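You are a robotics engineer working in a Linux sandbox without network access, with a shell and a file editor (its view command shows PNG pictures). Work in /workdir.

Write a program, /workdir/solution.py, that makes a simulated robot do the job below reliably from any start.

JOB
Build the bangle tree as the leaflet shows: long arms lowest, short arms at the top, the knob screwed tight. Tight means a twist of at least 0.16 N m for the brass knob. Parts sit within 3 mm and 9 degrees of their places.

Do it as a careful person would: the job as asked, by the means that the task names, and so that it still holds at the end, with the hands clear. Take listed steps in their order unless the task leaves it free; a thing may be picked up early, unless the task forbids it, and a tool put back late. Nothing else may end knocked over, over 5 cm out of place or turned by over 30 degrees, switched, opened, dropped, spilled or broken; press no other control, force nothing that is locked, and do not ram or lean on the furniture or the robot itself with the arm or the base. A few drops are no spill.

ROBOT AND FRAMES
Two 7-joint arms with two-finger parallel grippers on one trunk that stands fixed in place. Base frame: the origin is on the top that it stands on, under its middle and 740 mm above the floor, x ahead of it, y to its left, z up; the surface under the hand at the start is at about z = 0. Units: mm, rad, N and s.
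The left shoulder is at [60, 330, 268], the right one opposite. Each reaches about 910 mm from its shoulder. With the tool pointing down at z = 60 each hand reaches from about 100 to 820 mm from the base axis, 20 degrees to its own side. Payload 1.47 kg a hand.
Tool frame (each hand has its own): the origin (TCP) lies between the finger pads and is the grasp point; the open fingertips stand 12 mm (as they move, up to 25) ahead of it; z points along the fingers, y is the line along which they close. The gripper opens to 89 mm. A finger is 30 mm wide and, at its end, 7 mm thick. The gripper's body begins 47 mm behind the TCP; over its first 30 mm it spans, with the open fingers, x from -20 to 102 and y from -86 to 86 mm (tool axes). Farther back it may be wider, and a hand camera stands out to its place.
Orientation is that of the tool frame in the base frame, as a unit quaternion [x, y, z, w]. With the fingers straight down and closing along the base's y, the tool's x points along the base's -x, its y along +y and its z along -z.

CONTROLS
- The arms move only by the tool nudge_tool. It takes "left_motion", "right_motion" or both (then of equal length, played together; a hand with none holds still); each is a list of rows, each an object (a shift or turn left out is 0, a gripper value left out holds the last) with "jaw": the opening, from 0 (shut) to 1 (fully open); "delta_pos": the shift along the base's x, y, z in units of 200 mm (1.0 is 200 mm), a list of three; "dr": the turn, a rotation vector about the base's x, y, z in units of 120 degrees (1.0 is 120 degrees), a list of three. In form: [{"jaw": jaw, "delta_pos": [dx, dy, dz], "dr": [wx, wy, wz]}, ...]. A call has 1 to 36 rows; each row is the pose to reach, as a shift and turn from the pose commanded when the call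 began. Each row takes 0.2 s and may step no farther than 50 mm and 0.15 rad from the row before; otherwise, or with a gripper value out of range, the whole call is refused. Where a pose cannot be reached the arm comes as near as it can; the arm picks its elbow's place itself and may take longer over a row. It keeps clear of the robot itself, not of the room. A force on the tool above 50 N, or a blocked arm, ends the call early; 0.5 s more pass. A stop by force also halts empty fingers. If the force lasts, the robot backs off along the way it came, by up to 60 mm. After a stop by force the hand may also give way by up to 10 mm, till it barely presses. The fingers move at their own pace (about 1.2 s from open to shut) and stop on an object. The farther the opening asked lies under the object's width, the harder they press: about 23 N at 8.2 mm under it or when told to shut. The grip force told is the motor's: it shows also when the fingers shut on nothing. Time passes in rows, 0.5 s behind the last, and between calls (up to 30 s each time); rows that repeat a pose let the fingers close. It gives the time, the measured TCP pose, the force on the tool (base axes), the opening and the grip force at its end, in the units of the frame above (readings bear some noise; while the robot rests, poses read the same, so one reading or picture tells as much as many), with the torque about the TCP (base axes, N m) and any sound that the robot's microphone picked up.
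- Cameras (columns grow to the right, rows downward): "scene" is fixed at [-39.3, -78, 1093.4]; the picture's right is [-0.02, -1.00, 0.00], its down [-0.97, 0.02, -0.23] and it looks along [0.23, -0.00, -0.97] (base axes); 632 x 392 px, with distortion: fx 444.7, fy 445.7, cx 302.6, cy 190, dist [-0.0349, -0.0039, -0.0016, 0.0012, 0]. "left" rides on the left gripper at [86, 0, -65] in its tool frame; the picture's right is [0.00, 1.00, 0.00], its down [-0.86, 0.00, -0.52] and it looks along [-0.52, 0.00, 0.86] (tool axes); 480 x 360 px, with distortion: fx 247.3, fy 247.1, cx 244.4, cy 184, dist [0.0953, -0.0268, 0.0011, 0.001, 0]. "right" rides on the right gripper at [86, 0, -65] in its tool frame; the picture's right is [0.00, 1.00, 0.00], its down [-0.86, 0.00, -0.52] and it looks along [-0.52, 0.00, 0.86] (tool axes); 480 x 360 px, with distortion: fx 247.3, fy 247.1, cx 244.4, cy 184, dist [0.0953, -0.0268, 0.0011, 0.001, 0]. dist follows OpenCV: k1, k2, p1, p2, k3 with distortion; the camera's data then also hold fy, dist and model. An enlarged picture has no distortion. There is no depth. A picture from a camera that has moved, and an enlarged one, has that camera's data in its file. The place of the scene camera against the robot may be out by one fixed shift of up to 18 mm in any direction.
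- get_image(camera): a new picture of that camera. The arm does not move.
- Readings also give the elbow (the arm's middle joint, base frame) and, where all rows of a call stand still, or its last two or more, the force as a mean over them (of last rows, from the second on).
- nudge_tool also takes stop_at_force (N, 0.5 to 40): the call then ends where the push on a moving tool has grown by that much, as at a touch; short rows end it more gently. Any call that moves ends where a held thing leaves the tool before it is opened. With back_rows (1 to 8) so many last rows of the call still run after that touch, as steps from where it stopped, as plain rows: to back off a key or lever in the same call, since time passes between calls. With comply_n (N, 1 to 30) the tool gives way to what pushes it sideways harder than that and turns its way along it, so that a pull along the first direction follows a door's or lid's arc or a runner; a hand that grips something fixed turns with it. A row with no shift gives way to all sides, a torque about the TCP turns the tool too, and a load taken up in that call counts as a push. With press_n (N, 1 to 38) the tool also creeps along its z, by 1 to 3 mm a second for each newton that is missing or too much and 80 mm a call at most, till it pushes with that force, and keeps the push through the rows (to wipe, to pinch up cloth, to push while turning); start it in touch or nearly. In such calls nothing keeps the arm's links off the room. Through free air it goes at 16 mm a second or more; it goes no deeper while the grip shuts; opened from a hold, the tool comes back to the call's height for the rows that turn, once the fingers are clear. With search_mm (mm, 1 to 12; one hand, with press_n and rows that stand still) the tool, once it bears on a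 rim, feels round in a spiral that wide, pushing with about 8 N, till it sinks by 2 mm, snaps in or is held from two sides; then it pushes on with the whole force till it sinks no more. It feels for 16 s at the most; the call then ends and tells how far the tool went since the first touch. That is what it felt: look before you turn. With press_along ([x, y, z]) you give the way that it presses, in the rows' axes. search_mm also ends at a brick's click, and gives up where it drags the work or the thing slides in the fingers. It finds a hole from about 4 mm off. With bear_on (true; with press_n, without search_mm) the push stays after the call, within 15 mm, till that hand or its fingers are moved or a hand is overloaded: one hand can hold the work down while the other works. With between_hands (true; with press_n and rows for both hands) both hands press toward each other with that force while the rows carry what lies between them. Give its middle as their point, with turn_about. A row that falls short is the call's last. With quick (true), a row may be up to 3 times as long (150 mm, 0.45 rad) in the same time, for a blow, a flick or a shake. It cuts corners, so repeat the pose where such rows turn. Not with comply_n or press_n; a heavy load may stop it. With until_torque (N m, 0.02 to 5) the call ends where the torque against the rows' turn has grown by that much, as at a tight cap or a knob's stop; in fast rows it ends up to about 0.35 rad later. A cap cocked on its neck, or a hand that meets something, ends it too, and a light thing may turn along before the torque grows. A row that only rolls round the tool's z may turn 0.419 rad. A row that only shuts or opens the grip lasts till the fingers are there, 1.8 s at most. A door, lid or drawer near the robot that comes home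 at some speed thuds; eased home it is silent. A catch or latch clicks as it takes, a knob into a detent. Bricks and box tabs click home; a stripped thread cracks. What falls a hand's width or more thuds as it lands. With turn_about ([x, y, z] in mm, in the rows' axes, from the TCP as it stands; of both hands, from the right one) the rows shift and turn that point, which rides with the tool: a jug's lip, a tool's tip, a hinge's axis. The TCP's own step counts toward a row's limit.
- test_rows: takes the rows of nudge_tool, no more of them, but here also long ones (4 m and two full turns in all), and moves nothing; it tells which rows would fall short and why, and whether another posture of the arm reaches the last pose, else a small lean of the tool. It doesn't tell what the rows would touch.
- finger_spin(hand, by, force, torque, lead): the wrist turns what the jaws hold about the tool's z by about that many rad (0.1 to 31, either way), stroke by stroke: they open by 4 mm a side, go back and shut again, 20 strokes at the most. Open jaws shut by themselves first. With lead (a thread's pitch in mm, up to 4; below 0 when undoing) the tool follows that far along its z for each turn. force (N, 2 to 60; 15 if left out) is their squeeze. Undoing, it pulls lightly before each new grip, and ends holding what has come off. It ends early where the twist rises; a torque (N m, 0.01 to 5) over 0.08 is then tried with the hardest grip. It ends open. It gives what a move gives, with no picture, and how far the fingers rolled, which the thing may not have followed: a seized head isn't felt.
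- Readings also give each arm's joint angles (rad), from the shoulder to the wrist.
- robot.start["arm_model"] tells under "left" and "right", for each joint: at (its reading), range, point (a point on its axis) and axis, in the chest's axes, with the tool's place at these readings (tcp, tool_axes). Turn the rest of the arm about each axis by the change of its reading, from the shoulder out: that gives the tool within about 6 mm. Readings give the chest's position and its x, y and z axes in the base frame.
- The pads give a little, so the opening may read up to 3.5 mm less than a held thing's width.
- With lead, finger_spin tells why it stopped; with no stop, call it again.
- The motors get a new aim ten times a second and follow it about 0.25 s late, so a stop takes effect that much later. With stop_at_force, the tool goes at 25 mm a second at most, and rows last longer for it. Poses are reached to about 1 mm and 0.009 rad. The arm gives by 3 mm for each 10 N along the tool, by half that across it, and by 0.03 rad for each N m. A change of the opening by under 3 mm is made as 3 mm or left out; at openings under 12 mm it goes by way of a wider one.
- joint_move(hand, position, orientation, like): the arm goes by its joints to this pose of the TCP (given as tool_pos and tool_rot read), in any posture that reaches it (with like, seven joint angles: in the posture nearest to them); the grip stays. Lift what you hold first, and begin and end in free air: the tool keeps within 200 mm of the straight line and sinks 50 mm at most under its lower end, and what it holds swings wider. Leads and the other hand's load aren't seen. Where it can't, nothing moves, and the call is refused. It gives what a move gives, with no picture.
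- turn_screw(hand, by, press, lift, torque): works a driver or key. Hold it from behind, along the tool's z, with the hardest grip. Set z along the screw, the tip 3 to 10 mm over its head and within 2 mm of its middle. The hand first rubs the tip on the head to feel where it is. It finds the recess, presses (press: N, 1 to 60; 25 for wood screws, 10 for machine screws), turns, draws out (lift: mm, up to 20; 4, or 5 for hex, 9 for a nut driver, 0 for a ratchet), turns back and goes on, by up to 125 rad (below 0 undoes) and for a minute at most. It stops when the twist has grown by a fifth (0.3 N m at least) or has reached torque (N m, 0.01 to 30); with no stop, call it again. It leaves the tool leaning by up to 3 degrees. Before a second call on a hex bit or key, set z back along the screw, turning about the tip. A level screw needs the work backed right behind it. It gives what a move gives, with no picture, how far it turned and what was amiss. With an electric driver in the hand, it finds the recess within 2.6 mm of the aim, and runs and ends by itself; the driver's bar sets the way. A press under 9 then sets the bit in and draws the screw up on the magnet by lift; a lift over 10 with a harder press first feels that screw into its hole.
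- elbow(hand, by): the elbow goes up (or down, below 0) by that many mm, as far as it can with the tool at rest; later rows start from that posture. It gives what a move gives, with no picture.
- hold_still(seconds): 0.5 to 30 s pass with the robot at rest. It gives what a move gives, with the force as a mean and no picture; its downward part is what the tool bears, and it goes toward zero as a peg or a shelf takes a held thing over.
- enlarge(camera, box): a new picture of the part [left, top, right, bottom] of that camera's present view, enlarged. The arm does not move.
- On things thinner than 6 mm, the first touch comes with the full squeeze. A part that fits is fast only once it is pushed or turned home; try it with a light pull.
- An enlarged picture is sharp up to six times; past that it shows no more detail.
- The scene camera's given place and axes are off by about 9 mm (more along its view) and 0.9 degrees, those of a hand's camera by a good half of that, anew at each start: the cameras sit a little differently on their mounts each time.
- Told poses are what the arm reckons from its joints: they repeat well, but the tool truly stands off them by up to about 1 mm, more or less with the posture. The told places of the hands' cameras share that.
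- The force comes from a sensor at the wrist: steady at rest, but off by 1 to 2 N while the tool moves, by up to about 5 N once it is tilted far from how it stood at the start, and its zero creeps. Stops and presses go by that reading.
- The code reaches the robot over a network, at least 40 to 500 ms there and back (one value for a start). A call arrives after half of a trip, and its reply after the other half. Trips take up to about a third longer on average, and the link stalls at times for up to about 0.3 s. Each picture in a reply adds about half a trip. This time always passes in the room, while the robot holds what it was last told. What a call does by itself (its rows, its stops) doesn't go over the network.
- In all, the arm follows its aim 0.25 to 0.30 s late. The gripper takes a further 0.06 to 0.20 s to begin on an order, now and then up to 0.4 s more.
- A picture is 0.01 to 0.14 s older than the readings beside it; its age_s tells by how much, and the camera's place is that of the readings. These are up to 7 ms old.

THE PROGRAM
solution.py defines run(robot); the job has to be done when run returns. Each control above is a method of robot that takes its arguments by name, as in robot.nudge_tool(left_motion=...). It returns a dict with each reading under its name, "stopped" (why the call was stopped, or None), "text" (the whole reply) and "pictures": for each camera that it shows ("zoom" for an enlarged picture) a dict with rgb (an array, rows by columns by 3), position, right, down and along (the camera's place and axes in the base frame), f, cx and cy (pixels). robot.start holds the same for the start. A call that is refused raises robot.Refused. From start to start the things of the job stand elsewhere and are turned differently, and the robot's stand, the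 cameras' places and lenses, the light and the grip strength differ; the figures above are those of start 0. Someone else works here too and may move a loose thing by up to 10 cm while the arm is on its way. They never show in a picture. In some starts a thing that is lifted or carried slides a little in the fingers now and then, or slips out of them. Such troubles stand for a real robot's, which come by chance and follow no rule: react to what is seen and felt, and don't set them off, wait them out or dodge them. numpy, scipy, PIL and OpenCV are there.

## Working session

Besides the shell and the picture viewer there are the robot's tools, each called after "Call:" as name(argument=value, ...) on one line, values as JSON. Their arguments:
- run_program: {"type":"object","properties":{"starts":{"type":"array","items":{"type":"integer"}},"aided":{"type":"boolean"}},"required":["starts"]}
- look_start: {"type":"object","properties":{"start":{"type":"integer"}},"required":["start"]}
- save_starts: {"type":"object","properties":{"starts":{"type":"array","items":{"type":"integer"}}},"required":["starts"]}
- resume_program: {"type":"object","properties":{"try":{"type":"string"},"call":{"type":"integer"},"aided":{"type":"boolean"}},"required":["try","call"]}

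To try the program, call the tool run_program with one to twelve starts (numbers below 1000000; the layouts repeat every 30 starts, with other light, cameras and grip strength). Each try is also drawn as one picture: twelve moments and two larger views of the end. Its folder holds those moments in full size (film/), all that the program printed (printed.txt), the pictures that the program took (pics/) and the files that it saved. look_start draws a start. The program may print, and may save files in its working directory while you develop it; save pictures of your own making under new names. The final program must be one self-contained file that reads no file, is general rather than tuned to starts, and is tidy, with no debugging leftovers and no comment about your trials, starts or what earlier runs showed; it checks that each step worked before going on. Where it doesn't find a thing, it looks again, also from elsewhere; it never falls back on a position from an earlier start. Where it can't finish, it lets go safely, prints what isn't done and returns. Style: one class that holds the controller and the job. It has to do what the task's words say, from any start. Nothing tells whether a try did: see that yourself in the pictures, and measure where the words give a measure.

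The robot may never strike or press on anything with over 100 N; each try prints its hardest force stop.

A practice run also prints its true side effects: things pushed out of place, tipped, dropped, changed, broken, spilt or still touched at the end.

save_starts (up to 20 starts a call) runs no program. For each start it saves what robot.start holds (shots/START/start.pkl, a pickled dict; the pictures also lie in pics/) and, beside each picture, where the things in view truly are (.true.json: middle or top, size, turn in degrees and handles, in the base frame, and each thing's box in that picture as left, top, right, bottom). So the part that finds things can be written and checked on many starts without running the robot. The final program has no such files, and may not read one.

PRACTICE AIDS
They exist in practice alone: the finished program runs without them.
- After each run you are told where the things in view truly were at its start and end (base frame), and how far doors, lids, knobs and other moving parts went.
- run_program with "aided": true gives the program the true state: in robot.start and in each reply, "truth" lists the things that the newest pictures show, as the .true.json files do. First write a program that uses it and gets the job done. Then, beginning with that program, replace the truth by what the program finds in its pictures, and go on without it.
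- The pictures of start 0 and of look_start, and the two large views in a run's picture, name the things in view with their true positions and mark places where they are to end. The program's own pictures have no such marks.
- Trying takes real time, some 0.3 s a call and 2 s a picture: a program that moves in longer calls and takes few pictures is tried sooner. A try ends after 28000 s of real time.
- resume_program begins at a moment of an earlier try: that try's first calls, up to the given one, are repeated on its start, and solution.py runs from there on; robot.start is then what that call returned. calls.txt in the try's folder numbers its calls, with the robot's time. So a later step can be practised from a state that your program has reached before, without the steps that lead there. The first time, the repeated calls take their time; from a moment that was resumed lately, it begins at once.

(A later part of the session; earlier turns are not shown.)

```bash
cd /workdir && sed -n 1,440p dev/src/g_job.py
```

```text
# ------------------------------------------------------------------ the job

POST_TOP, TREE_RADIUS, SLOT_RADIUS, SLOT_DEPTH, THREAD_DEPTH = 196.0, 122.0, 11.4, 18.0, 7.0
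FULL_OPENING, GRASP_ROOM, RELEASE_ROOM = 89.0, 14.0, 9.0
KNOB_TORQUE = 0.23
# Where the hands survey the table from: radius, bearing, height and twist about the arm's base, and lean.
STATIONS = {"left": [(400, 10, 380, -60, -25), (420, -25, 380, 40, -25),
                     *[(440, -50, 330, twist, 0) for twist in (110, 0, -110)], (380, -66, 380, -20, -25)],
            "right": [(340, -90, 360, 90, -10), (380, -75, 380, 0, -25), (400, -40, 380, 70, -25), (400, 0, 380, -60, -25),
                      *[(380, 35, 330, twist, 0) for twist in (-110, 0, 110)], (340, 60, 380, 10, -25)]}
ROBOT = [drum(22, 0, 1100), drum(58, 0, 16),
         *[body + (*base, 0) for base in BASES.values() for body in (drum(63, 0, 10), drum(53, 0, 330))]]
# Costs for choosing among moves: by the margin kept from obstacles, and for a stop on the table on the way.
CROWDING = dict(zip((0, *MARGINS), (100, 6, 2.5, 0.8, 0)))
DETOUR = 2.0
# Where a part that sticks on its way into its seat is tried next: shifts along and across the fingers' faces.
PROBES = (((0, 0), (0.9, 0), (-0.9, 0)), ((1.8, 0), (-1.8, 0), (0, 0)), ((0, 0.9), (0, -0.9)))


def slots(kind):
    """The four poses of an arm in the axes of its hub."""
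    return [pose(yaw=yaw) @ pose((SLOT_RADIUS + KINDS[kind].length / 2, 0, 22 - SLOT_DEPTH)) for yaw in range(0, 360, 90)]


def tier(hub, arm, height, turn):
    seat = pose((0, 0, height), turn)
    return [(hub, seat), *[(arm, seat @ slot) for slot in slots(arm)]]


# The steps of the leaflet: each part with its pose in the foot's axes.
TREE = [("dish", pose(16 * UP)), *tier("pale hub", "long arm", 56, 0),
        ("spool", pose(78 * UP)), *tier("dark hub", "medium arm", 110, 45),
        ("spool", pose(132 * UP)), *tier("pale hub", "short arm", 164, 0), ("knob", pose(186 * UP))]


def pieces(kind, frame):
    return [carry(frame, piece) for piece in KINDS[kind].shape.pieces]


def righting_grasp(about, lean=12, tilt=12):
    """A fallen arm is pinched by the upper wing of its head, and the hand leans back till the arm nearly stands."""
    tip = (3.6 - about.length / 2, -6.5 * about.side, 12.5)
    tool = tool_pose(tip, -90 * about.side, lean) @ pose(-tip_lead(7) * UP)
    edge = pose((0, -8 * about.side, 0))
    holding = edge @ pose(roll=tilt * about.side) @ inv(edge) @ inv(on_side(about.side)) @ tool
    return Record(taking=tool[None], holding=holding[None], costs=np.zeros((1, 1)), width=7.2)


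@lru_cache(None)
def grasps(kind, purpose):
    """Poses of the tool in the part's axes, as it takes the part and as it holds it, with costs for being less than ideal.

    The purpose is to "fit" the part to the tree, to "move" it on the table or to "right" it.
    An arm is taken close to its head for the slot, since a longer lever would turn it between the fingers.
    Just to move it, fingers rolled to one side will do: it rolls with them as they shut.
    """
    about = KINDS[kind]
    if purpose == "right":
        return righting_grasp(about)
    places, yaws, leans, rolls = {0: 0}, range(0, 360, 15), (0, 15, 24, 32, 40, -20), (0,)
    if about.length and purpose == "fit":
        places, yaws, leans = {36: 0, 42: 0.6, 48: 1.2}, (0, 180), (0, 12, 24, -15, -30)
    elif about.side:
        places, yaws, leans = {18: 1, 33: 0}, (0, 180), (0, 15, 30, -15, -30)
    elif about.length:
        places, yaws, leans = {18: 2, 36: 0.2, 48: 0, about.length - 12: 1}, (0, 180), (0, 15, 30, 42, -15, -30)
        rolls = (0, -18, 18, -32, 32)
    elif kind == "foot":
        yaws = range(0, 360, 90)
    elif kind == "knob" and purpose == "fit":
        leans = (0,)
    elif purpose == "move":
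        leans += (50, -40)
    fingers, taking, holding, costs = np.vstack(finger_bodies(about.width + GRASP_ROOM)), [], [], []
    for place, yaw, lean, roll in product(places, yaws, leans, rolls):
        tool = pose((place - about.length / 2, 0, 0), roll=roll) @ tool_pose((0, 0, 0), yaw, lean) @ pose(-tip_lead(about.width) * UP)
        tips = fingers + (tip_lead(about.width) - tip_lead(about.width + GRASP_ROOM)) * UP
        tool = shifted(tool, (about.floor - carry(tool, tips)[:, 2].min()) * UP)
        taking.append(tool)
        holding.append(pose(17 * UP, roll=-roll) @ shifted(tool, -17 * UP))
        costs.append([places[place] + abs(lean) / 30 + abs(roll) / 5])
    return Record(taking=np.array(taking), holding=np.array(holding), costs=np.array(costs), width=about.width)


class TreeBuilder:
    """Drives the robot through the leaflet. A step that goes wrong raises RuntimeError and is tried again."""

    def __init__(self, robot):
        self.robot, self.reply = robot, robot.start
        self.lenses = {hand: robot.start["pictures"][hand] for hand in BASES}
        self.mounts = {hand: np.eye(4) for hand in BASES}
        self.offsets = {hand: np.eye(4) for hand in BASES}
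        self.hand, self.aims, self.shunned, self.planned = "right", {}, [], []
        self.foot, self.load, self.loose, self.built = None, None, [], []
        self.room, self.table, self.reserved, self.site_ready = stamp(ROBOT), None, stamp([]), False
        self.tight, self.tries = False, 0

    # -------------------------------------------------------------- moving

    def call(self, control, **arguments):
        try:
            self.reply = getattr(self.robot, control)(**arguments)
        except self.robot.Refused as refusal:
            raise RuntimeError(f"{control} was refused: {refusal}") from refusal

    def tool(self):
        """The working tool's pose, in agreement with the told pose of its camera."""
        result = pose(self.reply[self.hand + "_tool_pos"])
        result[:3, :3] = Rotation.from_quat(self.reply[self.hand + "_tool_rot"]).as_matrix()
        return result @ self.offsets[self.hand]

    def aim(self):
        return self.aims.get(self.hand, self.tool())

    def force(self):
        return np.array(self.reply[self.hand + "_contact_force"])

    def opening(self):
        return self.reply[self.hand + "_opening"]

    def set_jaws(self, opening):
        self.call("nudge_tool", **{self.hand + "_motion": [{"jaw": min(opening / FULL_OPENING, 1.0)}]})

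    def reaches(self, poses):
        """Whether the working arm can go through these poses."""
        return "fall short" not in self.robot.test_rows(**{self.hand + "_motion": as_rows(self.aim(), poses)})["text"]

    def shun(self, tool, cost=100):
        """Makes a pose of the working hand costly at any height, by default out of the question."""
        self.shunned.append((self.hand, tool, cost))

    def play(self, poses, **options):
        """Takes the tool through the poses, one a row. True if nothing stopped it.

        Rows count from the commanded pose, which the joints follow only roughly. So it is kept track of as
        a running mean of the poses reached.
        """
        for first in range(0, len(poses), 36):
            rows = poses[first:first + 36]
            if not self.reaches(rows):
                self.shun(poses[-1])
                raise RuntimeError(f"the {self.hand} hand would fall short")
            self.call("nudge_tool", **{self.hand + "_motion": as_rows(self.aim(), rows)}, **options)
            strayed = self.reply["stopped"] or gap(rows[-1], self.tool())[0] > 5
            self.aims[self.hand] = between(rows[-1], self.tool(), 1.0 if strayed else 0.5)
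            if strayed:
                return False
        return True

    def follow(self, *legs):
        """Takes the tool along paths through free air, slowing down between them."""
        poses = [self.aim()]
        for leg in legs:
            poses += paced([poses[-1], *leg], 40)
        if not self.play(poses[1:]):
            raise RuntimeError(f"the {self.hand} hand didn't get there: {self.reply['stopped'] or 'it fell short'}")

    def rise(self, distance):
        if distance > 1:
            self.follow([shifted(self.aim(), distance * UP)])

    def lower(self, goal, force, stride):
        """Goes straight to the goal, feeling for a touch. True if there was none."""
        start = self.aim()
        count = int(gap(start, goal)[0] / stride) + 1
        return self.play([between(start, goal, (i + 1) / count) for i in range(count)], stop_at_force=force)

    def skin_at(self, tool):
        """The surface of the working hand, its load and its forearm, with the tool at that pose."""
        points = tool_skin(round(self.opening()))
        if self.load:
            points = np.r_[points, carry(self.load.grip, part_skin(self.load.kind))]
        return np.r_[carry(tool, points), forearm_skin(self.hand, tool)]

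    def travel(self, goal):
        """Goes to the goal over everything; near the camera's pole the hand turns only ahead of it."""
        start = self.aim()
        for heights, *detours in product(self.obstacles()[::-1], (0, 130), (0, 130)):
            stops = [start, shifted(start, (detours[0], 0, 0)), shifted(goal, (detours[1], 0, 0)), goal]
            legs = [swing(BASES[self.hand], a, b) for a, b in zip(stops, stops[1:]) if a is stops[1] or gap(a, b)[0] > 1]
            path = arch([start, *sum(legs, [])], self.skin_at, heights)
            if max(tool[2, 3] for tool in path) < 600:
                return self.follow(path[:1], path[1:], [goal])
        self.shun(goal)
        raise RuntimeError("there is no way past the camera's pole")

    def in_reach(self, stops):
        """Whether the working arm can swing through these poses."""
        path = [self.aim()]
        for stop in stops:
            path += swing(BASES[self.hand], path[-1], stop)[::-12][::-1]
        return self.reaches(path[1:37])

    def station(self, radius, bearing, height, twist, lean=0.0):
        return tool_pose(carry(pose((*BASES[self.hand], height), bearing), (radius, 0, 0)), bearing + twist, lean)

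    def climb(self, height):
        """Goes up to that height: straight if the arm can, else toward the middle of its reach."""
        for share in (0, 0.3, 0.7, 1):
            with suppress(RuntimeError):
                if self.aim()[2, 3] < height - 10:
                    raised = shifted(self.aim(), (height - self.aim()[2, 3]) * UP)
                    self.travel(between(raised, self.station(380, 0, height, 0), share))
                return
        raise RuntimeError(f"the {self.hand} hand can't rise")

    def park(self):
        """Takes the working arm to its own side, elbow up."""
        goal = self.station(330, -95 if self.hand == "right" else 95, 400, 0)
        if gap(self.tool(), goal)[0] > 10:
            self.climb(400)
            self.call("joint_move", hand=self.hand, position=goal[:3, 3].tolist(),
                      orientation=Rotation.from_matrix(goal[:3, :3]).as_quat().tolist(), like=[-1.66, -0.05, 0, 1.8, 0, 1.4, 0])
            self.aims[self.hand] = goal @ self.offsets[self.hand]

    def use(self, hand):
        if hand != self.hand:
            self.park()
            self.hand = hand

    # -------------------------------------------------------------- what is where

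    def placed(self, part):
        """The pose of a part in its seat on the tree."""
        return self.foot.frame @ part.seat

    def top_tier(self):
        """The newest hub and its arms, if there is one."""
        hubs = [step for step, part in enumerate(self.built) if "hub" in part.kind]
        return self.built[hubs[-1]:][:5] if hubs else []

    def hub(self):
        return self.top_tier()[0]

    def forget(self, part):
        self.loose = [other for other in self.loose if other is not part]

    def missing(self):
        known = [upright(part.kind) for part in (self.foot, self.load, *self.loose, *self.built) if part]
        return [kind for kind in PARTS if known.count(kind) < PARTS[kind].count]

    def heights(self, without=None):
        standing = [pieces(part.kind, part.frame) for part in (self.foot, *self.loose) if part and part is not without]
        standing += [pieces(part.kind, self.placed(part)) for part in self.built]
        return np.maximum(self.room, stamp(sum(standing, [])))

    def obstacles(self, without=None):
        return grown(self.heights(without))

    def tree_blockers(self, without=None):
        """The bodies of the tree, which hide what is behind them."""
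        parts = [(part.kind, self.placed(part)) for part in self.built if part is not without]
        return [(KINDS[kind].shape.bodies, frame) for kind, frame in [("foot", self.foot.frame), *parts]]

    def foot_model(self, with_top=False):
        """The edges of the foot and its post, hidden in places by the parts on it; if asked, with those of the top tier."""
        model = Record(**vars(KINDS["foot"].shape))
        model.bodies = model.bodies + [faces(piece) for part in self.built for piece in pieces(part.kind, part.seat)]
        for part in self.top_tier() if with_top else []:
            model.points = np.r_[model.points, carry(part.seat, KINDS[part.kind].shape.points)]
            model.tangents = np.r_[model.tangents, KINDS[part.kind].shape.tangents @ part.seat[:3, :3].T]
        return model

    # -------------------------------------------------------------- looking

    def look(self, corners=None):
        """A picture from the working hand, enlarged round these points if any are given."""
        self.call("hold_still", seconds=0.5)
        lens = self.lenses[self.hand]
        size = np.array(lens["rgb"].shape[1::-1], float)
        middle, half = size / 2, size / 2
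        if corners is not None:
            camera = Record(frame=self.tool() @ CAMERA @ self.mounts[self.hand], f=lens["f"], centre=(lens["cx"], lens["cy"]))
            pixels = project(camera, corners)[0].clip(0, size)
            half = half * np.clip(max((np.ptp(pixels, axis=0) + 30) / size), 1 / 6, 1)
            middle = np.clip((pixels.min(0) + pixels.max(0)) / 2, half, size - half)
        picture = self.robot.enlarge(camera=self.hand, box=np.r_[middle - half, middle + half].tolist())["pictures"]["zoom"]
        told = pose(picture["position"])
        told[:3, :3] = Rotation.from_matrix(np.c_[picture["right"], picture["down"], picture["along"]]).as_matrix()
        drift = inv(self.tool()) @ told @ inv(CAMERA)
        self.aims[self.hand], self.offsets[self.hand] = self.aim() @ drift, self.offsets[self.hand] @ drift
        fingers = [faces(body) for body in finger_bodies(self.opening())]
        return Record(rgb=picture["rgb"], f=picture["f"], centre=np.array([picture["cx"], picture["cy"]]), hand=self.hand,
                      frame=told @ self.mounts[self.hand], fields={}, blockers=[(fingers, self.tool())])

    def load_blockers(self):
        return [(KINDS[self.load.kind].shape.bodies, self.tool() @ self.load.grip)]

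    def look_down_on(self, place, distance, slant=0.0, across=None):
        """Points the camera at a place, at about that slant and best across the given direction."""
        maps, options = self.obstacles(), []
        for yaw, lean in product(range(0, 360, 20), (-31, -18, -5, 8)):
            tool = tool_pose((0, 0, 0), yaw, lean)
            tool = shifted(tool, place - carry(tool @ CAMERA, distance * UP))
            cost = self.effort(self.hand, tool) + abs(lean + 31 - slant) / 12 + gap(self.tool(), tool)[1] / 3
            cost += 0 if across is None else 4 * (tool[:3, 1] @ np.cross(across, UP)) ** 4
            options.append((cost + CROWDING[clearance(maps, self.skin_at(tool))], tool))
        for cost, tool in sorted(options, key=lambda option: option[0])[:8]:
            if cost < 100 and self.in_reach([tool]):
                self.travel(tool)
                return True
        return False

    def station_views(self, more_twist=0):
        for hand in sorted(BASES, key=lambda hand: hand != self.hand):
            self.use(hand)
            self.set_jaws(14)
            for radius, bearing, height, twist, lean in STATIONS[hand]:
                with suppress(RuntimeError):
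                    self.travel(self.station(radius, bearing, height, twist - more_twist * np.sign(twist or 1), lean))
                    yield self.look()

    def views_around(self, place):
        """Pictures from above a place, turned so that the fingers hide different parts, then from all over the table."""
        for distance, turn in ((340, 0), (340, 90), (460, 45)):
            if self.look_down_on(place * (1, 1, 0), distance, across=pose(yaw=turn)[:3, 0]):
                yield self.look()
        yield from self.station_views(60)
        yield from self.station_views()

    def survey(self):
        """Finds the parts and the obstacles, and how the cameras sit on the hands."""
        self.use("left")
        views = list(self.station_views())
        parts = merge([seen for view in views for seen in spot(view, PARTS)])
        if not any(part.kind == "foot" for part in parts):
            views += self.station_views(60)
            parts = merge([seen for view in views for seen in spot(view, PARTS)])
        if not any(part.kind == "foot" for part in parts):
            raise RuntimeError("the foot is nowhere to be seen")
        for _ in range(3):
            for hand, correction in calibrate(views, parts).items():
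                self.mounts[hand] = self.mounts[hand] @ correction
                for view in views:
                    view.frame = view.frame @ correction if view.hand == hand else view.frame
        for part in parts:
            sightings = [recognise(view, part.kind, [part.frame], 14) for view in views]
            part.frame = levelled(max(filter(None, sightings), key=lambda seen: seen.merit, default=part).frame)
        self.foot, *self.loose = parts
        for view in views:
            self.take_stock(view, self.missing())
        room, self.table = map_room(views, [self.foot, *self.loose])
        self.room = np.maximum(self.room, room)
        self.measure_foot()

    def take_stock(self, view, kinds):
        """Notes the loose parts of these kinds in a picture; one in a new place replaces a near one that is gone."""
        view.blockers += self.tree_blockers()
        for seen in merge(spot(view, [kind for kind in KINDS if upright(kind) in kinds and kind != "foot"])):
            alike = [part for part in self.loose if upright(part.kind) == upright(seen.kind) and gap(part.frame, seen.frame)[0] < 120]
            alike.sort(key=lambda part: gap(part.frame, seen.frame)[0])
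            if alike and gap(alike[0].frame, seen.frame)[0] < 16:
                self.forget(alike[0])
            elif any(gap(part.frame, seen.frame)[0] < 16 for part in self.loose):
                continue
            elif upright(seen.kind) not in self.missing():
                self.forget(next((part for part in alike if not recognise(view, part.kind, [part.frame], 6)), None))
            if upright(seen.kind) in self.missing():
                self.loose.append(seen)

    def find_parts(self, place):
        """Looks at what lies round a place, and farther off while a part is missing."""
        for count, view in enumerate(self.views_around(place)):
            self.take_stock(view, self.missing() if count else PARTS)
            if not self.missing():
                return
        self.tries += 3

    def find_foot(self):
        """Makes sure of where the foot stands, and looks for it if it is gone."""
        foot, model = self.foot, self.foot_model()
        for view in self.views_around(foot.frame[:3, 3]):
            turned = [guess @ pose(yaw=heading(foot.frame[:, 0])) for guess in ring_guesses(view, *KINDS["foot"].rings)]
            for guess in [foot.frame, *turned]:
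                frame, score = search(view, model, [guess], 8)
                seen = fit([view], model, frame, ON_TABLE, width=2.5)
                if score > 0.4 and seen.share > 0.55 and seen.count > 60:
                    moved, foot.frame = gap(foot.frame, seen.frame)[0], levelled(seen.frame)
                    self.site_ready &= moved < 20
                    return self.measure_foot()
        raise RuntimeError("the foot is nowhere to be seen")

    def measure_foot(self):
        """Measures the foot from above, and its turn by the top tier or else by the square of the post."""
        foot, model = self.foot, self.foot_model(with_top=True)
        self.use(min(BASES, key=lambda hand: norm(foot.frame[:2, 3] - BASES[hand]) - 150 * (hand == self.hand)))
        if not self.look_down_on(carry(foot.frame, 130 * UP), 230):
            raise RuntimeError("no pose gives a view of the foot")
        view = self.look(carry(foot.frame, np.r_[drum(95, 0, 20), drum(80, 60, 140)]))
        frame, _ = search(view, self.foot_model(), [foot.frame], 12)
        close = self.look(carry(frame, drum(8, 170, POST_TOP)))
        frame, _ = search(view if self.top_tier() else close, model, [frame @ pose(yaw=turn) for turn in range(-44, 45, 2)], 2)
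        seen = fit([view, close], model, frame, (5, 5, 0.1, 0.001, 0.001, 0.1))
        if seen.share < 0.45:
            raise RuntimeError("the foot isn't where it was")
        foot.frame = levelled(seen.frame)

    def check_tree(self):
        """Makes sure, past the held part, that the tree hasn't been moved."""
        model, view = self.foot_model(with_top=True), self.look(carry(self.foot.frame, drum(75, 0, 130)))
        seen = fit([view], model, self.foot.frame, (2, 2, 1, 0.002, 0.002, 0.02), self.load_blockers(), width=2.5)
        if seen.share < 0.4 and seen.sighted > 100:
            raise RuntimeError("the tree isn't where it was")

    def measure(self, part):
        """Measures a part on the table from where the hand is. True if it lies about as it was thought to."""
        about = KINDS[part.kind]
        model = self.foot_model() if part is self.foot else about.shape
        view = self.look(carry(part.frame, model.corners * (1.2, 1.2, 1)))
        view.blockers += [] if part is self.foot else self.tree_blockers()
        turns = (0, 180, -4, 176, 4, 184) if about.length else about.turns if "hub" in part.kind else (0,)
        frame, _ = search(view, model, [levelled(part.frame) @ pose(yaw=turn) for turn in turns], 6)
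        seen = fit([view], model, frame, (5, 5, 1, 0.001, 0.001, 0.1))
        if seen.share < 0.6:
            self.forget(part)
            raise RuntimeError(f"the {part.kind} isn't where it was")
        turn = heading((inv(part.frame) @ seen.frame)[:, 0])
        turn = turn if about.length else wrap(turn, 90) * ("hub" in part.kind)
        before, part.frame = part.frame, pose(seen.frame[:3, 3], heading(part.frame[:, 0]) + turn)
        return gap(before, part.frame)[0] < 4 and abs(turn) < 6

    def measure_load(self, *corners):
        """Measures how the held part sits in the fingers, unless the post hides it, in a picture that also shows these corners."""
        part, about = self.load, KINDS[self.load.kind]
        view = self.look(np.vstack([carry(self.tool() @ part.grip, about.shape.corners), *corners]))
        held = self.tool() @ part.grip
        spread = (0.08, 0.5, 1.5, 0.001, 0.03, 0.001) if about.length else (1, 1, 1, 0.01, 0.01, 0.05)
        spread = (0.3, 0.3, 1, 0.001, 0.001, 0.05) if part.kind == "knob" else spread
        seen = fit([view], about.shape, held, spread, self.tree_blockers(), width=2)
        if seen.share < (0.35 if about.length else 0.48) and seen.sighted > 25:
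            raise RuntimeError(f"the {part.kind} has shifted in the fingers")
        if not about.length and "hub" not in part.kind:
            seen.frame = seen.frame @ pose(yaw=-heading((inv(held) @ seen.frame)[:, 0]))
        part.grip = inv(self.tool()) @ seen.frame
        view.blockers += self.load_blockers()
        return view

    def sight(self, height):
        """Looks at the held part and its seat from both sides, at that height. Returns the tool's pose at the seat."""
        part, maps, views = self.load, self.obstacles(), []
```

```bash
cd /workdir && sed -n 440,890p dev/src/g_job.py
```

```text
        part, maps, views = self.load, self.obstacles(), []
        if KINDS[part.kind].length or part.kind == "knob":
            model, target, blockers = KINDS[self.hub().kind].shape, self.placed(self.hub()), self.tree_blockers(self.hub())
            focus = model.corners
        else:
            model, target, blockers, focus = self.foot_model(), self.foot.frame, [], drum(10, POST_TOP - 70, POST_TOP)
        seat = self.placed(part) @ inv(part.grip)
        for side in (-55, 55):
            stop = shifted(seat, height * UP + seat[:3, 1] * side)
            if clearance(maps, self.skin_at(stop)):
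                self.follow([stop])
                views.append(self.measure_load(carry(target, focus)))
        found = fit(views, model, target, (1, 1, 0.5, 0.001, 0.001, 0.01), blockers)
        if found.share < 0.5:
            raise RuntimeError("the tree isn't where it was")
        return found.frame @ inv(target) @ self.placed(part) @ inv(part.grip)

    def check_seat(self, view, part):
        """Whether the picture shows the part in its place on the tree; notes how a hub is turned."""
        about, frame, blockers = KINDS[part.kind], self.placed(part), self.tree_blockers(part)
        guesses = [frame]
        if about.length:
            rim = pose((29 - SLOT_RADIUS - about.length / 2, 0, 0))
            guesses = [frame @ rim @ pose(pitch=droop) @ inv(rim) for droop in range(8)]
        guess, _ = search(view, about.shape, guesses, 1, blockers)
        seen = fit([view], about.shape, guess, (1, 1, 1, 0.01, 0.02, 0.05), blockers)
        if "hub" in part.kind and seen.share > 0.5:
            part.seat = pose(part.seat[:3, 3], heading((inv(self.foot.frame) @ seen.frame)[:, 0]))
        inner_end = (-about.length / 2, 0, 0)
        return seen.share > 0.5 and norm(carry(frame, inner_end) - carry(seen.frame, inner_end)) < 2.8

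    def inspect_tree(self, slant):
        """Looks at the tree from aside, and notes where it stands. True if the newest part is in its place."""
        foot, model, newest = self.foot, self.foot_model(), self.built[-1]
        across = self.placed(newest)[:3, 0] if KINDS[newest.kind].length else None
        self.look_down_on(carry(foot.frame, (60 + newest.seat[2, 3] / 2) * UP), 230, slant, across)
        view = self.look(carry(foot.frame, np.r_[drum(80, 0, 16), drum(115, 60, 90), ring(75, POST_TOP + 17)]))
        frame, _ = search(view, model, [foot.frame], 12)
        seen = fit([view], model, frame, (3, 3, 0.7, 0.001, 0.001, 0.002))
        if seen.share < 0.5:
            return False
        foot.frame = pose((*seen.frame[:2, 3], 0), heading(foot.frame[:, 0]))
        view.frame = shifted(view.frame, -seen.frame[2, 3] * UP)
        if KINDS[newest.kind].length:
            self.check_seat(view, self.hub())
        return self.check_seat(view, newest)

    # -------------------------------------------------------------- planning

    def penalty(self, hand, tool):
        near = [(bad, cost) for other, bad, cost in self.shunned if other == hand and norm(tool[:2, 3] - bad[:2, 3]) < 15]
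        return sum(cost for bad, cost in near if gap(tool, bad)[1] < 0.2)

    def effort(self, hand, tool):
        return strain(hand, tool) + self.penalty(hand, tool)

    def rate(self, frames, choices, opening, maps):
        """The cost of the tool's pose with the fingers open that far, by the part's frame, the grasp and the hand."""
        points, known = tool_skin(round(opening)), {}

        def costs(tool):
            key = (tool.round(2) + 0.0).tobytes()
            if key not in known:
                efforts = [self.effort(hand, tool) for hand in BASES]
                margin = min(efforts) < 100 and clearance(maps, carry(tool, points))
                known[key] = [effort + CROWDING[effort < 100 and margin and min(margin, clearance(maps, forearm_skin(hand, tool)))]
                              for hand, effort in zip(BASES, efforts)]
            return known[key]

        return np.array([[costs(frame @ grasp) for grasp in choices] for frame in frames]).reshape(-1, len(choices), len(BASES))

    def taking_costs(self, frames, ways, maps):
        return ways.costs + self.rate(frames, ways.taking, ways.width + GRASP_ROOM, maps)

    def plans(self, part, goals, purpose, extra=0.0):
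        """Ways to bring the part to one of the goals, which may have extra costs."""
        ways, maps, hands = grasps(part.kind, purpose), self.obstacles(part), list(BASES)
        costs = self.taking_costs([part.frame], ways, maps)[0] + [1.5 * (hand != self.hand) for hand in hands]
        best = np.argsort(costs.min(1))[:None if purpose == "fit" else 30]
        costs = costs[best] + self.rate(goals, ways.holding[best], ways.width + RELEASE_ROOM, maps) + np.reshape(extra, (-1, 1, 1))
        return [Record(cost=costs[goal, way, hand], part=part, goal=goals[goal], taking=ways.taking[best[way]],
                       holding=ways.holding[best[way]], width=ways.width, hand=hands[hand], purpose=purpose)
                for goal, way, hand in np.argwhere(costs < 100)]

    def spots(self, part):
        """Poses on the bare table, clear of everything and of the tree to come, where the part could be put down."""
        free = self.table & (self.heights(part) == 0) & (self.reserved == 0)
        margins = CELL * cv2.distanceTransform(free.astype(np.uint8), cv2.DIST_L2, 5)
        places = [np.array(place, float) for place in product(range(120, 600, 20), range(-900, 700, 20))]
        places = [place for place in places if 220 < base_distance(place) < 600 and margins[cells(place)] > 28]
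        step, chosen, result = 45 if KINDS[part.kind].length else 90, [], []
        for place in sorted(places, key=lambda place: norm(place - self.foot.frame[:2, 3]) - 4 * min(margins[cells(place)], 80)):
            if len(chosen) < 25 and all(norm(place - other) > 65 for other in chosen):
                frames = [pose((*place, 0), heading(part.frame[:, 0]) + turn) for turn in range(0, 360, step)]
                frames = [frame for frame in frames if margins[cells(carry(frame, part_skin(part.kind)))].min() > 16]
                chosen, result = chosen + [place] * bool(frames), result + frames
        return result

    def detours(self, part, giving):
        """Ways to put the part down where it is easier to take, given the costs at the tree by grasp and hand."""
        spots, maps = self.spots(part), grown(np.maximum(self.heights(part), self.reserved))
        ways = DETOUR + np.array([gap(spot, part.frame)[0] + gap(spot, self.foot.frame)[0] for spot in spots]) / 600
        fitting = ways + (self.taking_costs(spots, grasps(upright(part.kind), "fit"), maps) + giving).min((1, 2))
        if not KINDS[part.kind].side:
            return self.plans(part, spots, "move", fitting)
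        righting = ways + self.taking_costs(spots, grasps(part.kind, "right"), maps).min((1, 2))
        return self.plans(part, spots, "right", fitting) + self.plans(part, spots, "move", righting + fitting.min(initial=100) + 6)

    def choose(self, plans, limit=100):
        """The best of the plans that the arms can carry out, or None. Poses out of reach are shunned."""
        tries = 0
        for plan in sorted(plans, key=lambda plan: plan.cost):
            take, give = plan.part.frame @ plan.taking, plan.goal @ plan.holding
            if plan.cost > limit or tries > 25:
                break
            if self.penalty(plan.hand, take) + self.penalty(plan.hand, give) >= 100:
                continue
            self.use(plan.hand)
            over, above = shifted(take, 100 * UP), shifted(give, max(POST_TOP + 20 - plan.goal[2, 3], 40) * UP)
            if self.in_reach([over, take, over, above, give]):
                self.planned = [(plan.hand, take), (plan.hand, give)]
                return plan
            self.shun(give if self.in_reach([over, take]) else take)
            tries += 1
        return None

    def choose_site(self):
        """Where to build: where the foot stands if a hand gets all round it there, else the nearest such place.

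        A foot that is moved anyway is also turned, so that no slot of the lowest hub faces the arm's base.
        """
        here = self.foot.frame[:2, 3]
        places = here + np.array(list(product(range(-300, 301, 10), repeat=2)), float)
        margins = CELL * cv2.distanceTransform((self.room == 0).astype(np.uint8), cv2.DIST_L2, 5)[cells(places)]
        radii = base_distance(places)
        lengths = norm(places - here, axis=1)
        costs = (np.maximum(0, 335 - radii) / 14) ** 2 + (np.maximum(0, radii - 480) / 30) ** 2 + (np.maximum(0, 175 - margins) / 16) ** 2
        costs += lengths / 60 + 6 * (lengths > 0) + 100 * (places[:, 0] < 200)
        for share in np.linspace(0.3, 1, 8):
            stops = here + share * (places - here)
            costs += 100 * (lengths > 0) * (cv2.erode((self.table & (self.room == 0)).astype(np.uint8), disc(40))[cells(stops)] == 0)
        for part in self.loose:
            along = np.clip((places - here) @ (part.frame[:2, 3] - here) / np.maximum(lengths, 1) ** 2, 0, 1)
            size = norm(KINDS[part.kind].shape.corners[:, :2], axis=1).max()
            costs += 1.5 * (norm(here + along[:, None] * (places - here) - part.frame[:2, 3], axis=1) < 90 + size)
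        site, turn = places[costs.argmin()], heading(self.foot.frame[:, 0])
        if lengths[costs.argmin()] > 0:
            turn += wrap(heading(min((site - base for base in BASES.values()), key=norm)) + 45 - turn, 90)
        return pose((*site, 0), turn)

    def in_the_way(self, part, way):
        """Whether the part lies on the foot's way or under the tree to come, or would be hard to take beside it."""
        points = carry(part.frame, part_skin(part.kind))
        if clearance(way, points) < 8 or part.kind != "dish" and clearance(grown(self.reserved), points) < 4:
            return True
        ways, maps = grasps(upright(part.kind), "fit"), [grown(np.maximum(self.heights(part), more)) for more in (0, self.reserved)]
        now, later = (self.taking_costs([part.frame], ways, heights).min() for heights in maps)
        return part.kind != "dish" and later > min(now, 100) + 2.5

    # -------------------------------------------------------------- handling

    def holding(self):
        return abs(self.opening() - self.load.width) < 4

    def take(self, plan):
        """Grips the part. False if it lies otherwise than planned for."""
        part, righting = plan.part, plan.purpose == "right"
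        self.set_jaws(plan.width + GRASP_ROOM)
        self.travel(shifted(part.frame @ plan.taking, 55 * UP))
        if not self.measure(part):
            return False
        goal = levelled(part.frame) @ plan.taking
        self.follow([shifted(goal, 35 * UP)])
        if not self.lower(shifted(goal, 3 * righting * UP), 6, 5):
            self.shun(goal)
            raise RuntimeError(f"the fingers met something at the {part.kind}")
        if righting:
            self.lower(shifted(goal, -2 * UP), 3, 1)
        self.set_jaws(0)
        self.forget(part)
        part.width = self.opening()
        if not -4.6 < part.width - plan.width < (10 if KINDS[part.kind].length and plan.purpose == "move" else 2.5):
            self.set_jaws(max(part.width, plan.width) + RELEASE_ROOM)
            raise RuntimeError(f"the fingers missed the {part.kind}")
        error = to_vector(inv(self.tool()) @ part.frame @ plan.taking)
        part.grip = from_vector(error * (1, 0, 1, 0, 1, 0)) @ inv(plan.holding)
        self.load = part
        if part is not self.foot:
            self.draw_out()
        if righting:
            part.kind = upright(part.kind)
        return True

    def draw_out(self):
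        """Draws the held part out from under the tree's arms, if it lies there."""
        points = carry(self.load.frame, part_skin(self.load.kind))
        tree = stamp([piece for part in self.built[2:] for piece in pieces(part.kind, self.placed(part))])
        if clearance(grown(tree), points) < 4:
            points = (points - self.foot.frame[:3, 3]) * (1, 1, 0)
            outward, raised = points.mean(0) / norm(points.mean(0)), shifted(self.aim(), 14 * UP)
            self.follow([raised], [shifted(raised, (TREE_RADIUS - (points @ outward).min()) * outward)])

    def release(self):
        self.set_jaws(max(self.load.width, KINDS[self.load.kind].width) + RELEASE_ROOM)
        self.load = None
        self.rise(30)

    def set_down(self, place, height=20.0):
        """Puts the held part on the table, feeling its way down from that height."""
        part = self.load
        goal = levelled(place) @ inv(part.grip)
        self.travel(shifted(goal, height * UP))
        if height <= 20 or self.lower(shifted(goal, 20 * UP), 4, 5):
            self.lower(shifted(goal, -2 * UP), 4, 2)
        if self.tool()[2, 3] > goal[2, 3] + 14:
            self.shun(goal)
            raise RuntimeError(f"the {part.kind} met something on the table")
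        part.frame = levelled(self.tool() @ part.grip)
        self.loose.append(part)
        self.release()

    def put_back(self):
        """Puts the held part down where it came from, or else at a free spot; the tree may stand anywhere."""
        part, maps, height = self.load, self.obstacles(), POST_TOP + 15
        places, grasp = [levelled(part.frame), *self.spots(part)], shifted(inv(part.grip), 6 * UP)
        costs = self.rate(places, [grasp], part.width + RELEASE_ROOM, maps)[:, 0, list(BASES).index(self.hand)]
        costs[0] += -2 if clearance(maps, carry(places[0], part_skin(part.kind))) else 100
        for index in np.argsort(costs)[:15]:
            if costs[index] < 90 and self.in_reach([shifted(places[index] @ grasp, height * UP), places[index] @ grasp]):
                return self.set_down(places[index], height)
        self.shunned = []
        self.park()
        raise RuntimeError(f"there is no place to put the {part.kind} down")

    def move_foot(self, site):
        """Carries the foot by its post, just clear of the table."""
        plan = self.choose(self.plans(self.foot, [site @ pose(yaw=turn) for turn in (0, -12, 12)], "move", (0, 1, 1)))
        if not plan:
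            raise RuntimeError("no way was found to move the foot")
        if self.take(plan):
            try:
                self.follow([shifted(self.aim(), 10 * UP)], [shifted(plan.goal @ inv(self.foot.grip), 10 * UP)])
            finally:
                self.lower(shifted(self.aim(), -13 * UP), 6, 1)
                self.foot.frame = levelled(self.tool() @ self.foot.grip)
                self.release()
            self.measure_foot()

    def prepare_site(self):
        """Clears the place where the tree is to stand and, if the foot has to be moved there, its way."""
        site = self.choose_site() if len(self.built) < 3 else self.foot.frame
        moving = bool(gap(site, self.foot.frame)[0] > 5)
        way = stamp([np.r_[carry(site, drum(76, 0, 50)), carry(self.foot.frame, drum(76, 0, 50))]] * moving)
        tree = [piece for kind, seat in [("foot", np.eye(4)), *TREE] for piece in pieces(kind, site @ seat)]
        self.reserved = np.maximum(way, stamp(tree + [carry(site, drum(118, 0, 90))] * moving))
        giving = [strain(hand, tool_pose((*site[:2, 3], 150), heading(site[:2, 3] - base))) for hand, base in BASES.items()]
        for _ in self.loose[:]:
            parts = [part for part in self.loose if self.in_the_way(part, grown(way))]
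            plan = next(filter(None, (self.choose(self.detours(part, giving)) for part in parts)), None)
            if not plan:
                break
            if self.take(plan):
                self.set_down(plan.goal)
        if moving:
            if any(clearance(grown(way), carry(part.frame, part_skin(part.kind))) < 4 for part in self.loose):
                raise RuntimeError("the foot's way can't be cleared")
            self.move_foot(site)
        self.site_ready = gap(site, self.foot.frame)[0] < 10

    def press_down(self, height, stride):
        """Goes down to that height, and after each touch gives way to what pushes sideways. True if it got there."""
        rest = self.force()
        for _ in range(3):
            if self.lower(shifted(self.aim(), (height - self.aim()[2, 3]) * UP), 3, stride):
                return True
            if not self.holding():
                break
            push = (self.force() - rest) * (1, 1, 0)
            self.play([shifted(self.aim(), 0.6 * push / max(norm(push), 1) + UP)])
            stride = min(stride, 2)
        return False

    def sink(self, level, depth):
        """Lowers the held part by about that depth, to where the tool is at that level. True if it gets there."""
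        part, length = self.load, KINDS[self.load.kind].length
        bottom = THREAD_DEPTH * (part.kind == "knob")
        stages = [(depth - 20, 1.2), (4, 5)] if depth > 30 else [(bottom + 3, 1.2)]
        if all(self.press_down(level + height, stride) for height, stride in stages):
            if self.lower(shifted(self.aim(), (-4.5 if length else -8) * UP), 4, 1) and not length:
                raise RuntimeError(f"nothing bears the {part.kind}")
        if self.holding() and self.tool()[2, 3] > level + bottom + (3 if length or bottom else 5):
            return False
        if self.holding() and length:
            self.measure_load()
            if carry(self.tool() @ part.grip, (-length / 2, 0, 0))[2] > part.seat[2, 3] + 6:
                raise RuntimeError(f"the {part.kind} has turned in the fingers")
            self.check_tree()
        return True

    def insert(self):
        """Lowers the held part over the post or into its slot; where it sticks, tries again a little to the side."""
        part, length = self.load, KINDS[self.load.kind].length
        depth = SLOT_DEPTH if length else POST_TOP - part.seat[2, 3]
        hover = depth + (22 if length else 14)
        seat = self.placed(part) @ inv(part.grip)
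        self.travel(shifted(seat, max(hover, POST_TOP + 14 - part.seat[2, 3]) * UP))
        if length:
            self.check_tree()
            self.follow([shifted(seat, hover * UP)])
        for probes in PROBES:
            seat = self.sight(hover)
            self.follow([shifted(seat, (hover - 4) * UP)])
            for along, across in probes:
                start = shifted(seat, along * np.cross(seat[:3, 1], UP) + across * seat[:3, 1])
                self.follow([shifted(start, (depth + 5) * UP)])
                self.follow([shifted(start, (depth + 1.5) * UP)])
                if self.sink(seat[2, 3], depth):
                    return
                self.rise(seat[2, 3] + depth + 5 - self.aim()[2, 3])
            self.rise(hover - depth - 5)
        raise RuntimeError(f"the {part.kind} doesn't go into its place")

    def screw_down(self):
        """Spins the knob down its thread. True once it is tight."""
        for _ in range(7):
            self.call("finger_spin", hand=self.hand, by=31, force=20, torque=KNOB_TORQUE, lead=1.0)
            self.aims[self.hand] = self.tool()
            if "torque asked" in (self.reply["stopped"] or ""):
                return True
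        return False

    def take_back(self, part):
        """Grips a part that was let go on the tree, if it is still there."""
        goal = shifted(self.placed(part) @ inv(part.grip), UP)
        self.set_jaws(part.width + RELEASE_ROOM)
        self.travel(shifted(goal, 30 * UP))
        self.lower(goal, 4, 4)
        self.set_jaws(0)
        self.load = part

    # -------------------------------------------------------------- the job

    def is_seated(self):
        """Whether the newest part is seen in its place, from one of several sides."""
        for slant in (39, 15, 28):
            if self.inspect_tree(slant):
                return True
            if slant == 15:
                self.find_foot()
        return False

    def add(self, kind, seat):
        """Does one step of the leaflet, or first moves its part to where that can be done."""
        parts = [part for part in self.loose if upright(part.kind) == kind]
        if not parts:
            raise RuntimeError(f"no {kind} is to be seen")
        seats = [seat @ pose(yaw=yaw) for yaw in range(0, 360, 90 if "hub" in kind else 15)]
        if KINDS[kind].length:
            seats = [self.hub().seat @ slot for slot in slots(kind)]
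            seats = [seat for seat in seats if all(gap(seat, part.seat)[0] > 20 for part in self.built)]
        goals = [self.foot.frame @ seat for seat in seats]
        plans = [plan for part in parts if part.kind == kind for plan in self.plans(part, goals, "fit")]
        plan = self.choose(plans, 7)
        if not plan:
            giving = self.rate(goals, grasps(kind, "fit").holding, KINDS[kind].width + RELEASE_ROOM, self.obstacles()).min(0)
            if kind == "long arm" and giving.min() >= 100:
                return self.move_foot(self.foot.frame @ pose(yaw=45))
            plan = self.choose(plans + [plan for part in parts for plan in self.detours(part, giving)])
        if not plan:
            self.shunned = []
            self.park()
            raise RuntimeError(f"no way was found to bring a {kind} to its place")
        if self.take(plan):
            if plan.purpose == "fit":
                self.fit_part(plan.part, inv(self.foot.frame) @ plan.goal)
            else:
                self.set_down(plan.goal)

    def fit_part(self, part, seat):
        """Puts the held part into its seat, screws it down if it is the knob, and checks the result."""
        part.seat = seat
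        self.insert()
        self.tight = part.kind == "knob" and self.holding() and self.screw_down()
        self.release()
        self.built.append(part)
        if not self.is_seated():
            self.built.pop()
            if part.kind != "knob":
                self.take_back(part)
            raise RuntimeError(f"the {part.kind} isn't in its place")
        self.tries = 0

    def empty_hand(self):
        self.climb(270)
        if self.load and self.holding():
            self.put_back()
        self.load = None
        self.set_jaws(14)

    def recover(self):
        """After a setback gets the hand free and empty, and looks at what has changed."""
        place = self.tool()[:3, 3]
        self.shunned += [(hand, tool, 1.5) for hand, tool in self.planned]
        self.planned = []
        self.empty_hand()
        if self.foot:
            self.find_foot()
            self.find_parts(place)

    def advance(self):
        if not self.foot:
            self.survey()
            if self.missing():
                self.find_parts(self.foot.frame[:3, 3])
        elif not self.site_ready:
            self.prepare_site()
        else:
            self.add(*TREE[len(self.built)])

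    def build(self):
        troubled = False
        while len(self.built) < len(TREE) and self.tries < 14:
            self.tries += 1
            try:
                if troubled:
                    self.recover()
                troubled = False
                self.advance()
            except RuntimeError as setback:
                print("Setback:", setback)
                troubled = True
        self.finish()

    def finish(self):
        """Lets go of what is held, clears the hands and tells what isn't done."""
        for step in (self.empty_hand, self.empty_hand, self.park):
            with suppress(RuntimeError):
                step()
        if len(self.built) < len(TREE):
            print("Not done; not on the tree:", ", ".join(kind for kind, _ in TREE[len(self.built):]))
        else:
            print("The tree is built and its knob is tight." if self.tight else "Not done: the knob isn't tight.")


def run(robot):
    TreeBuilder(robot).build()
```

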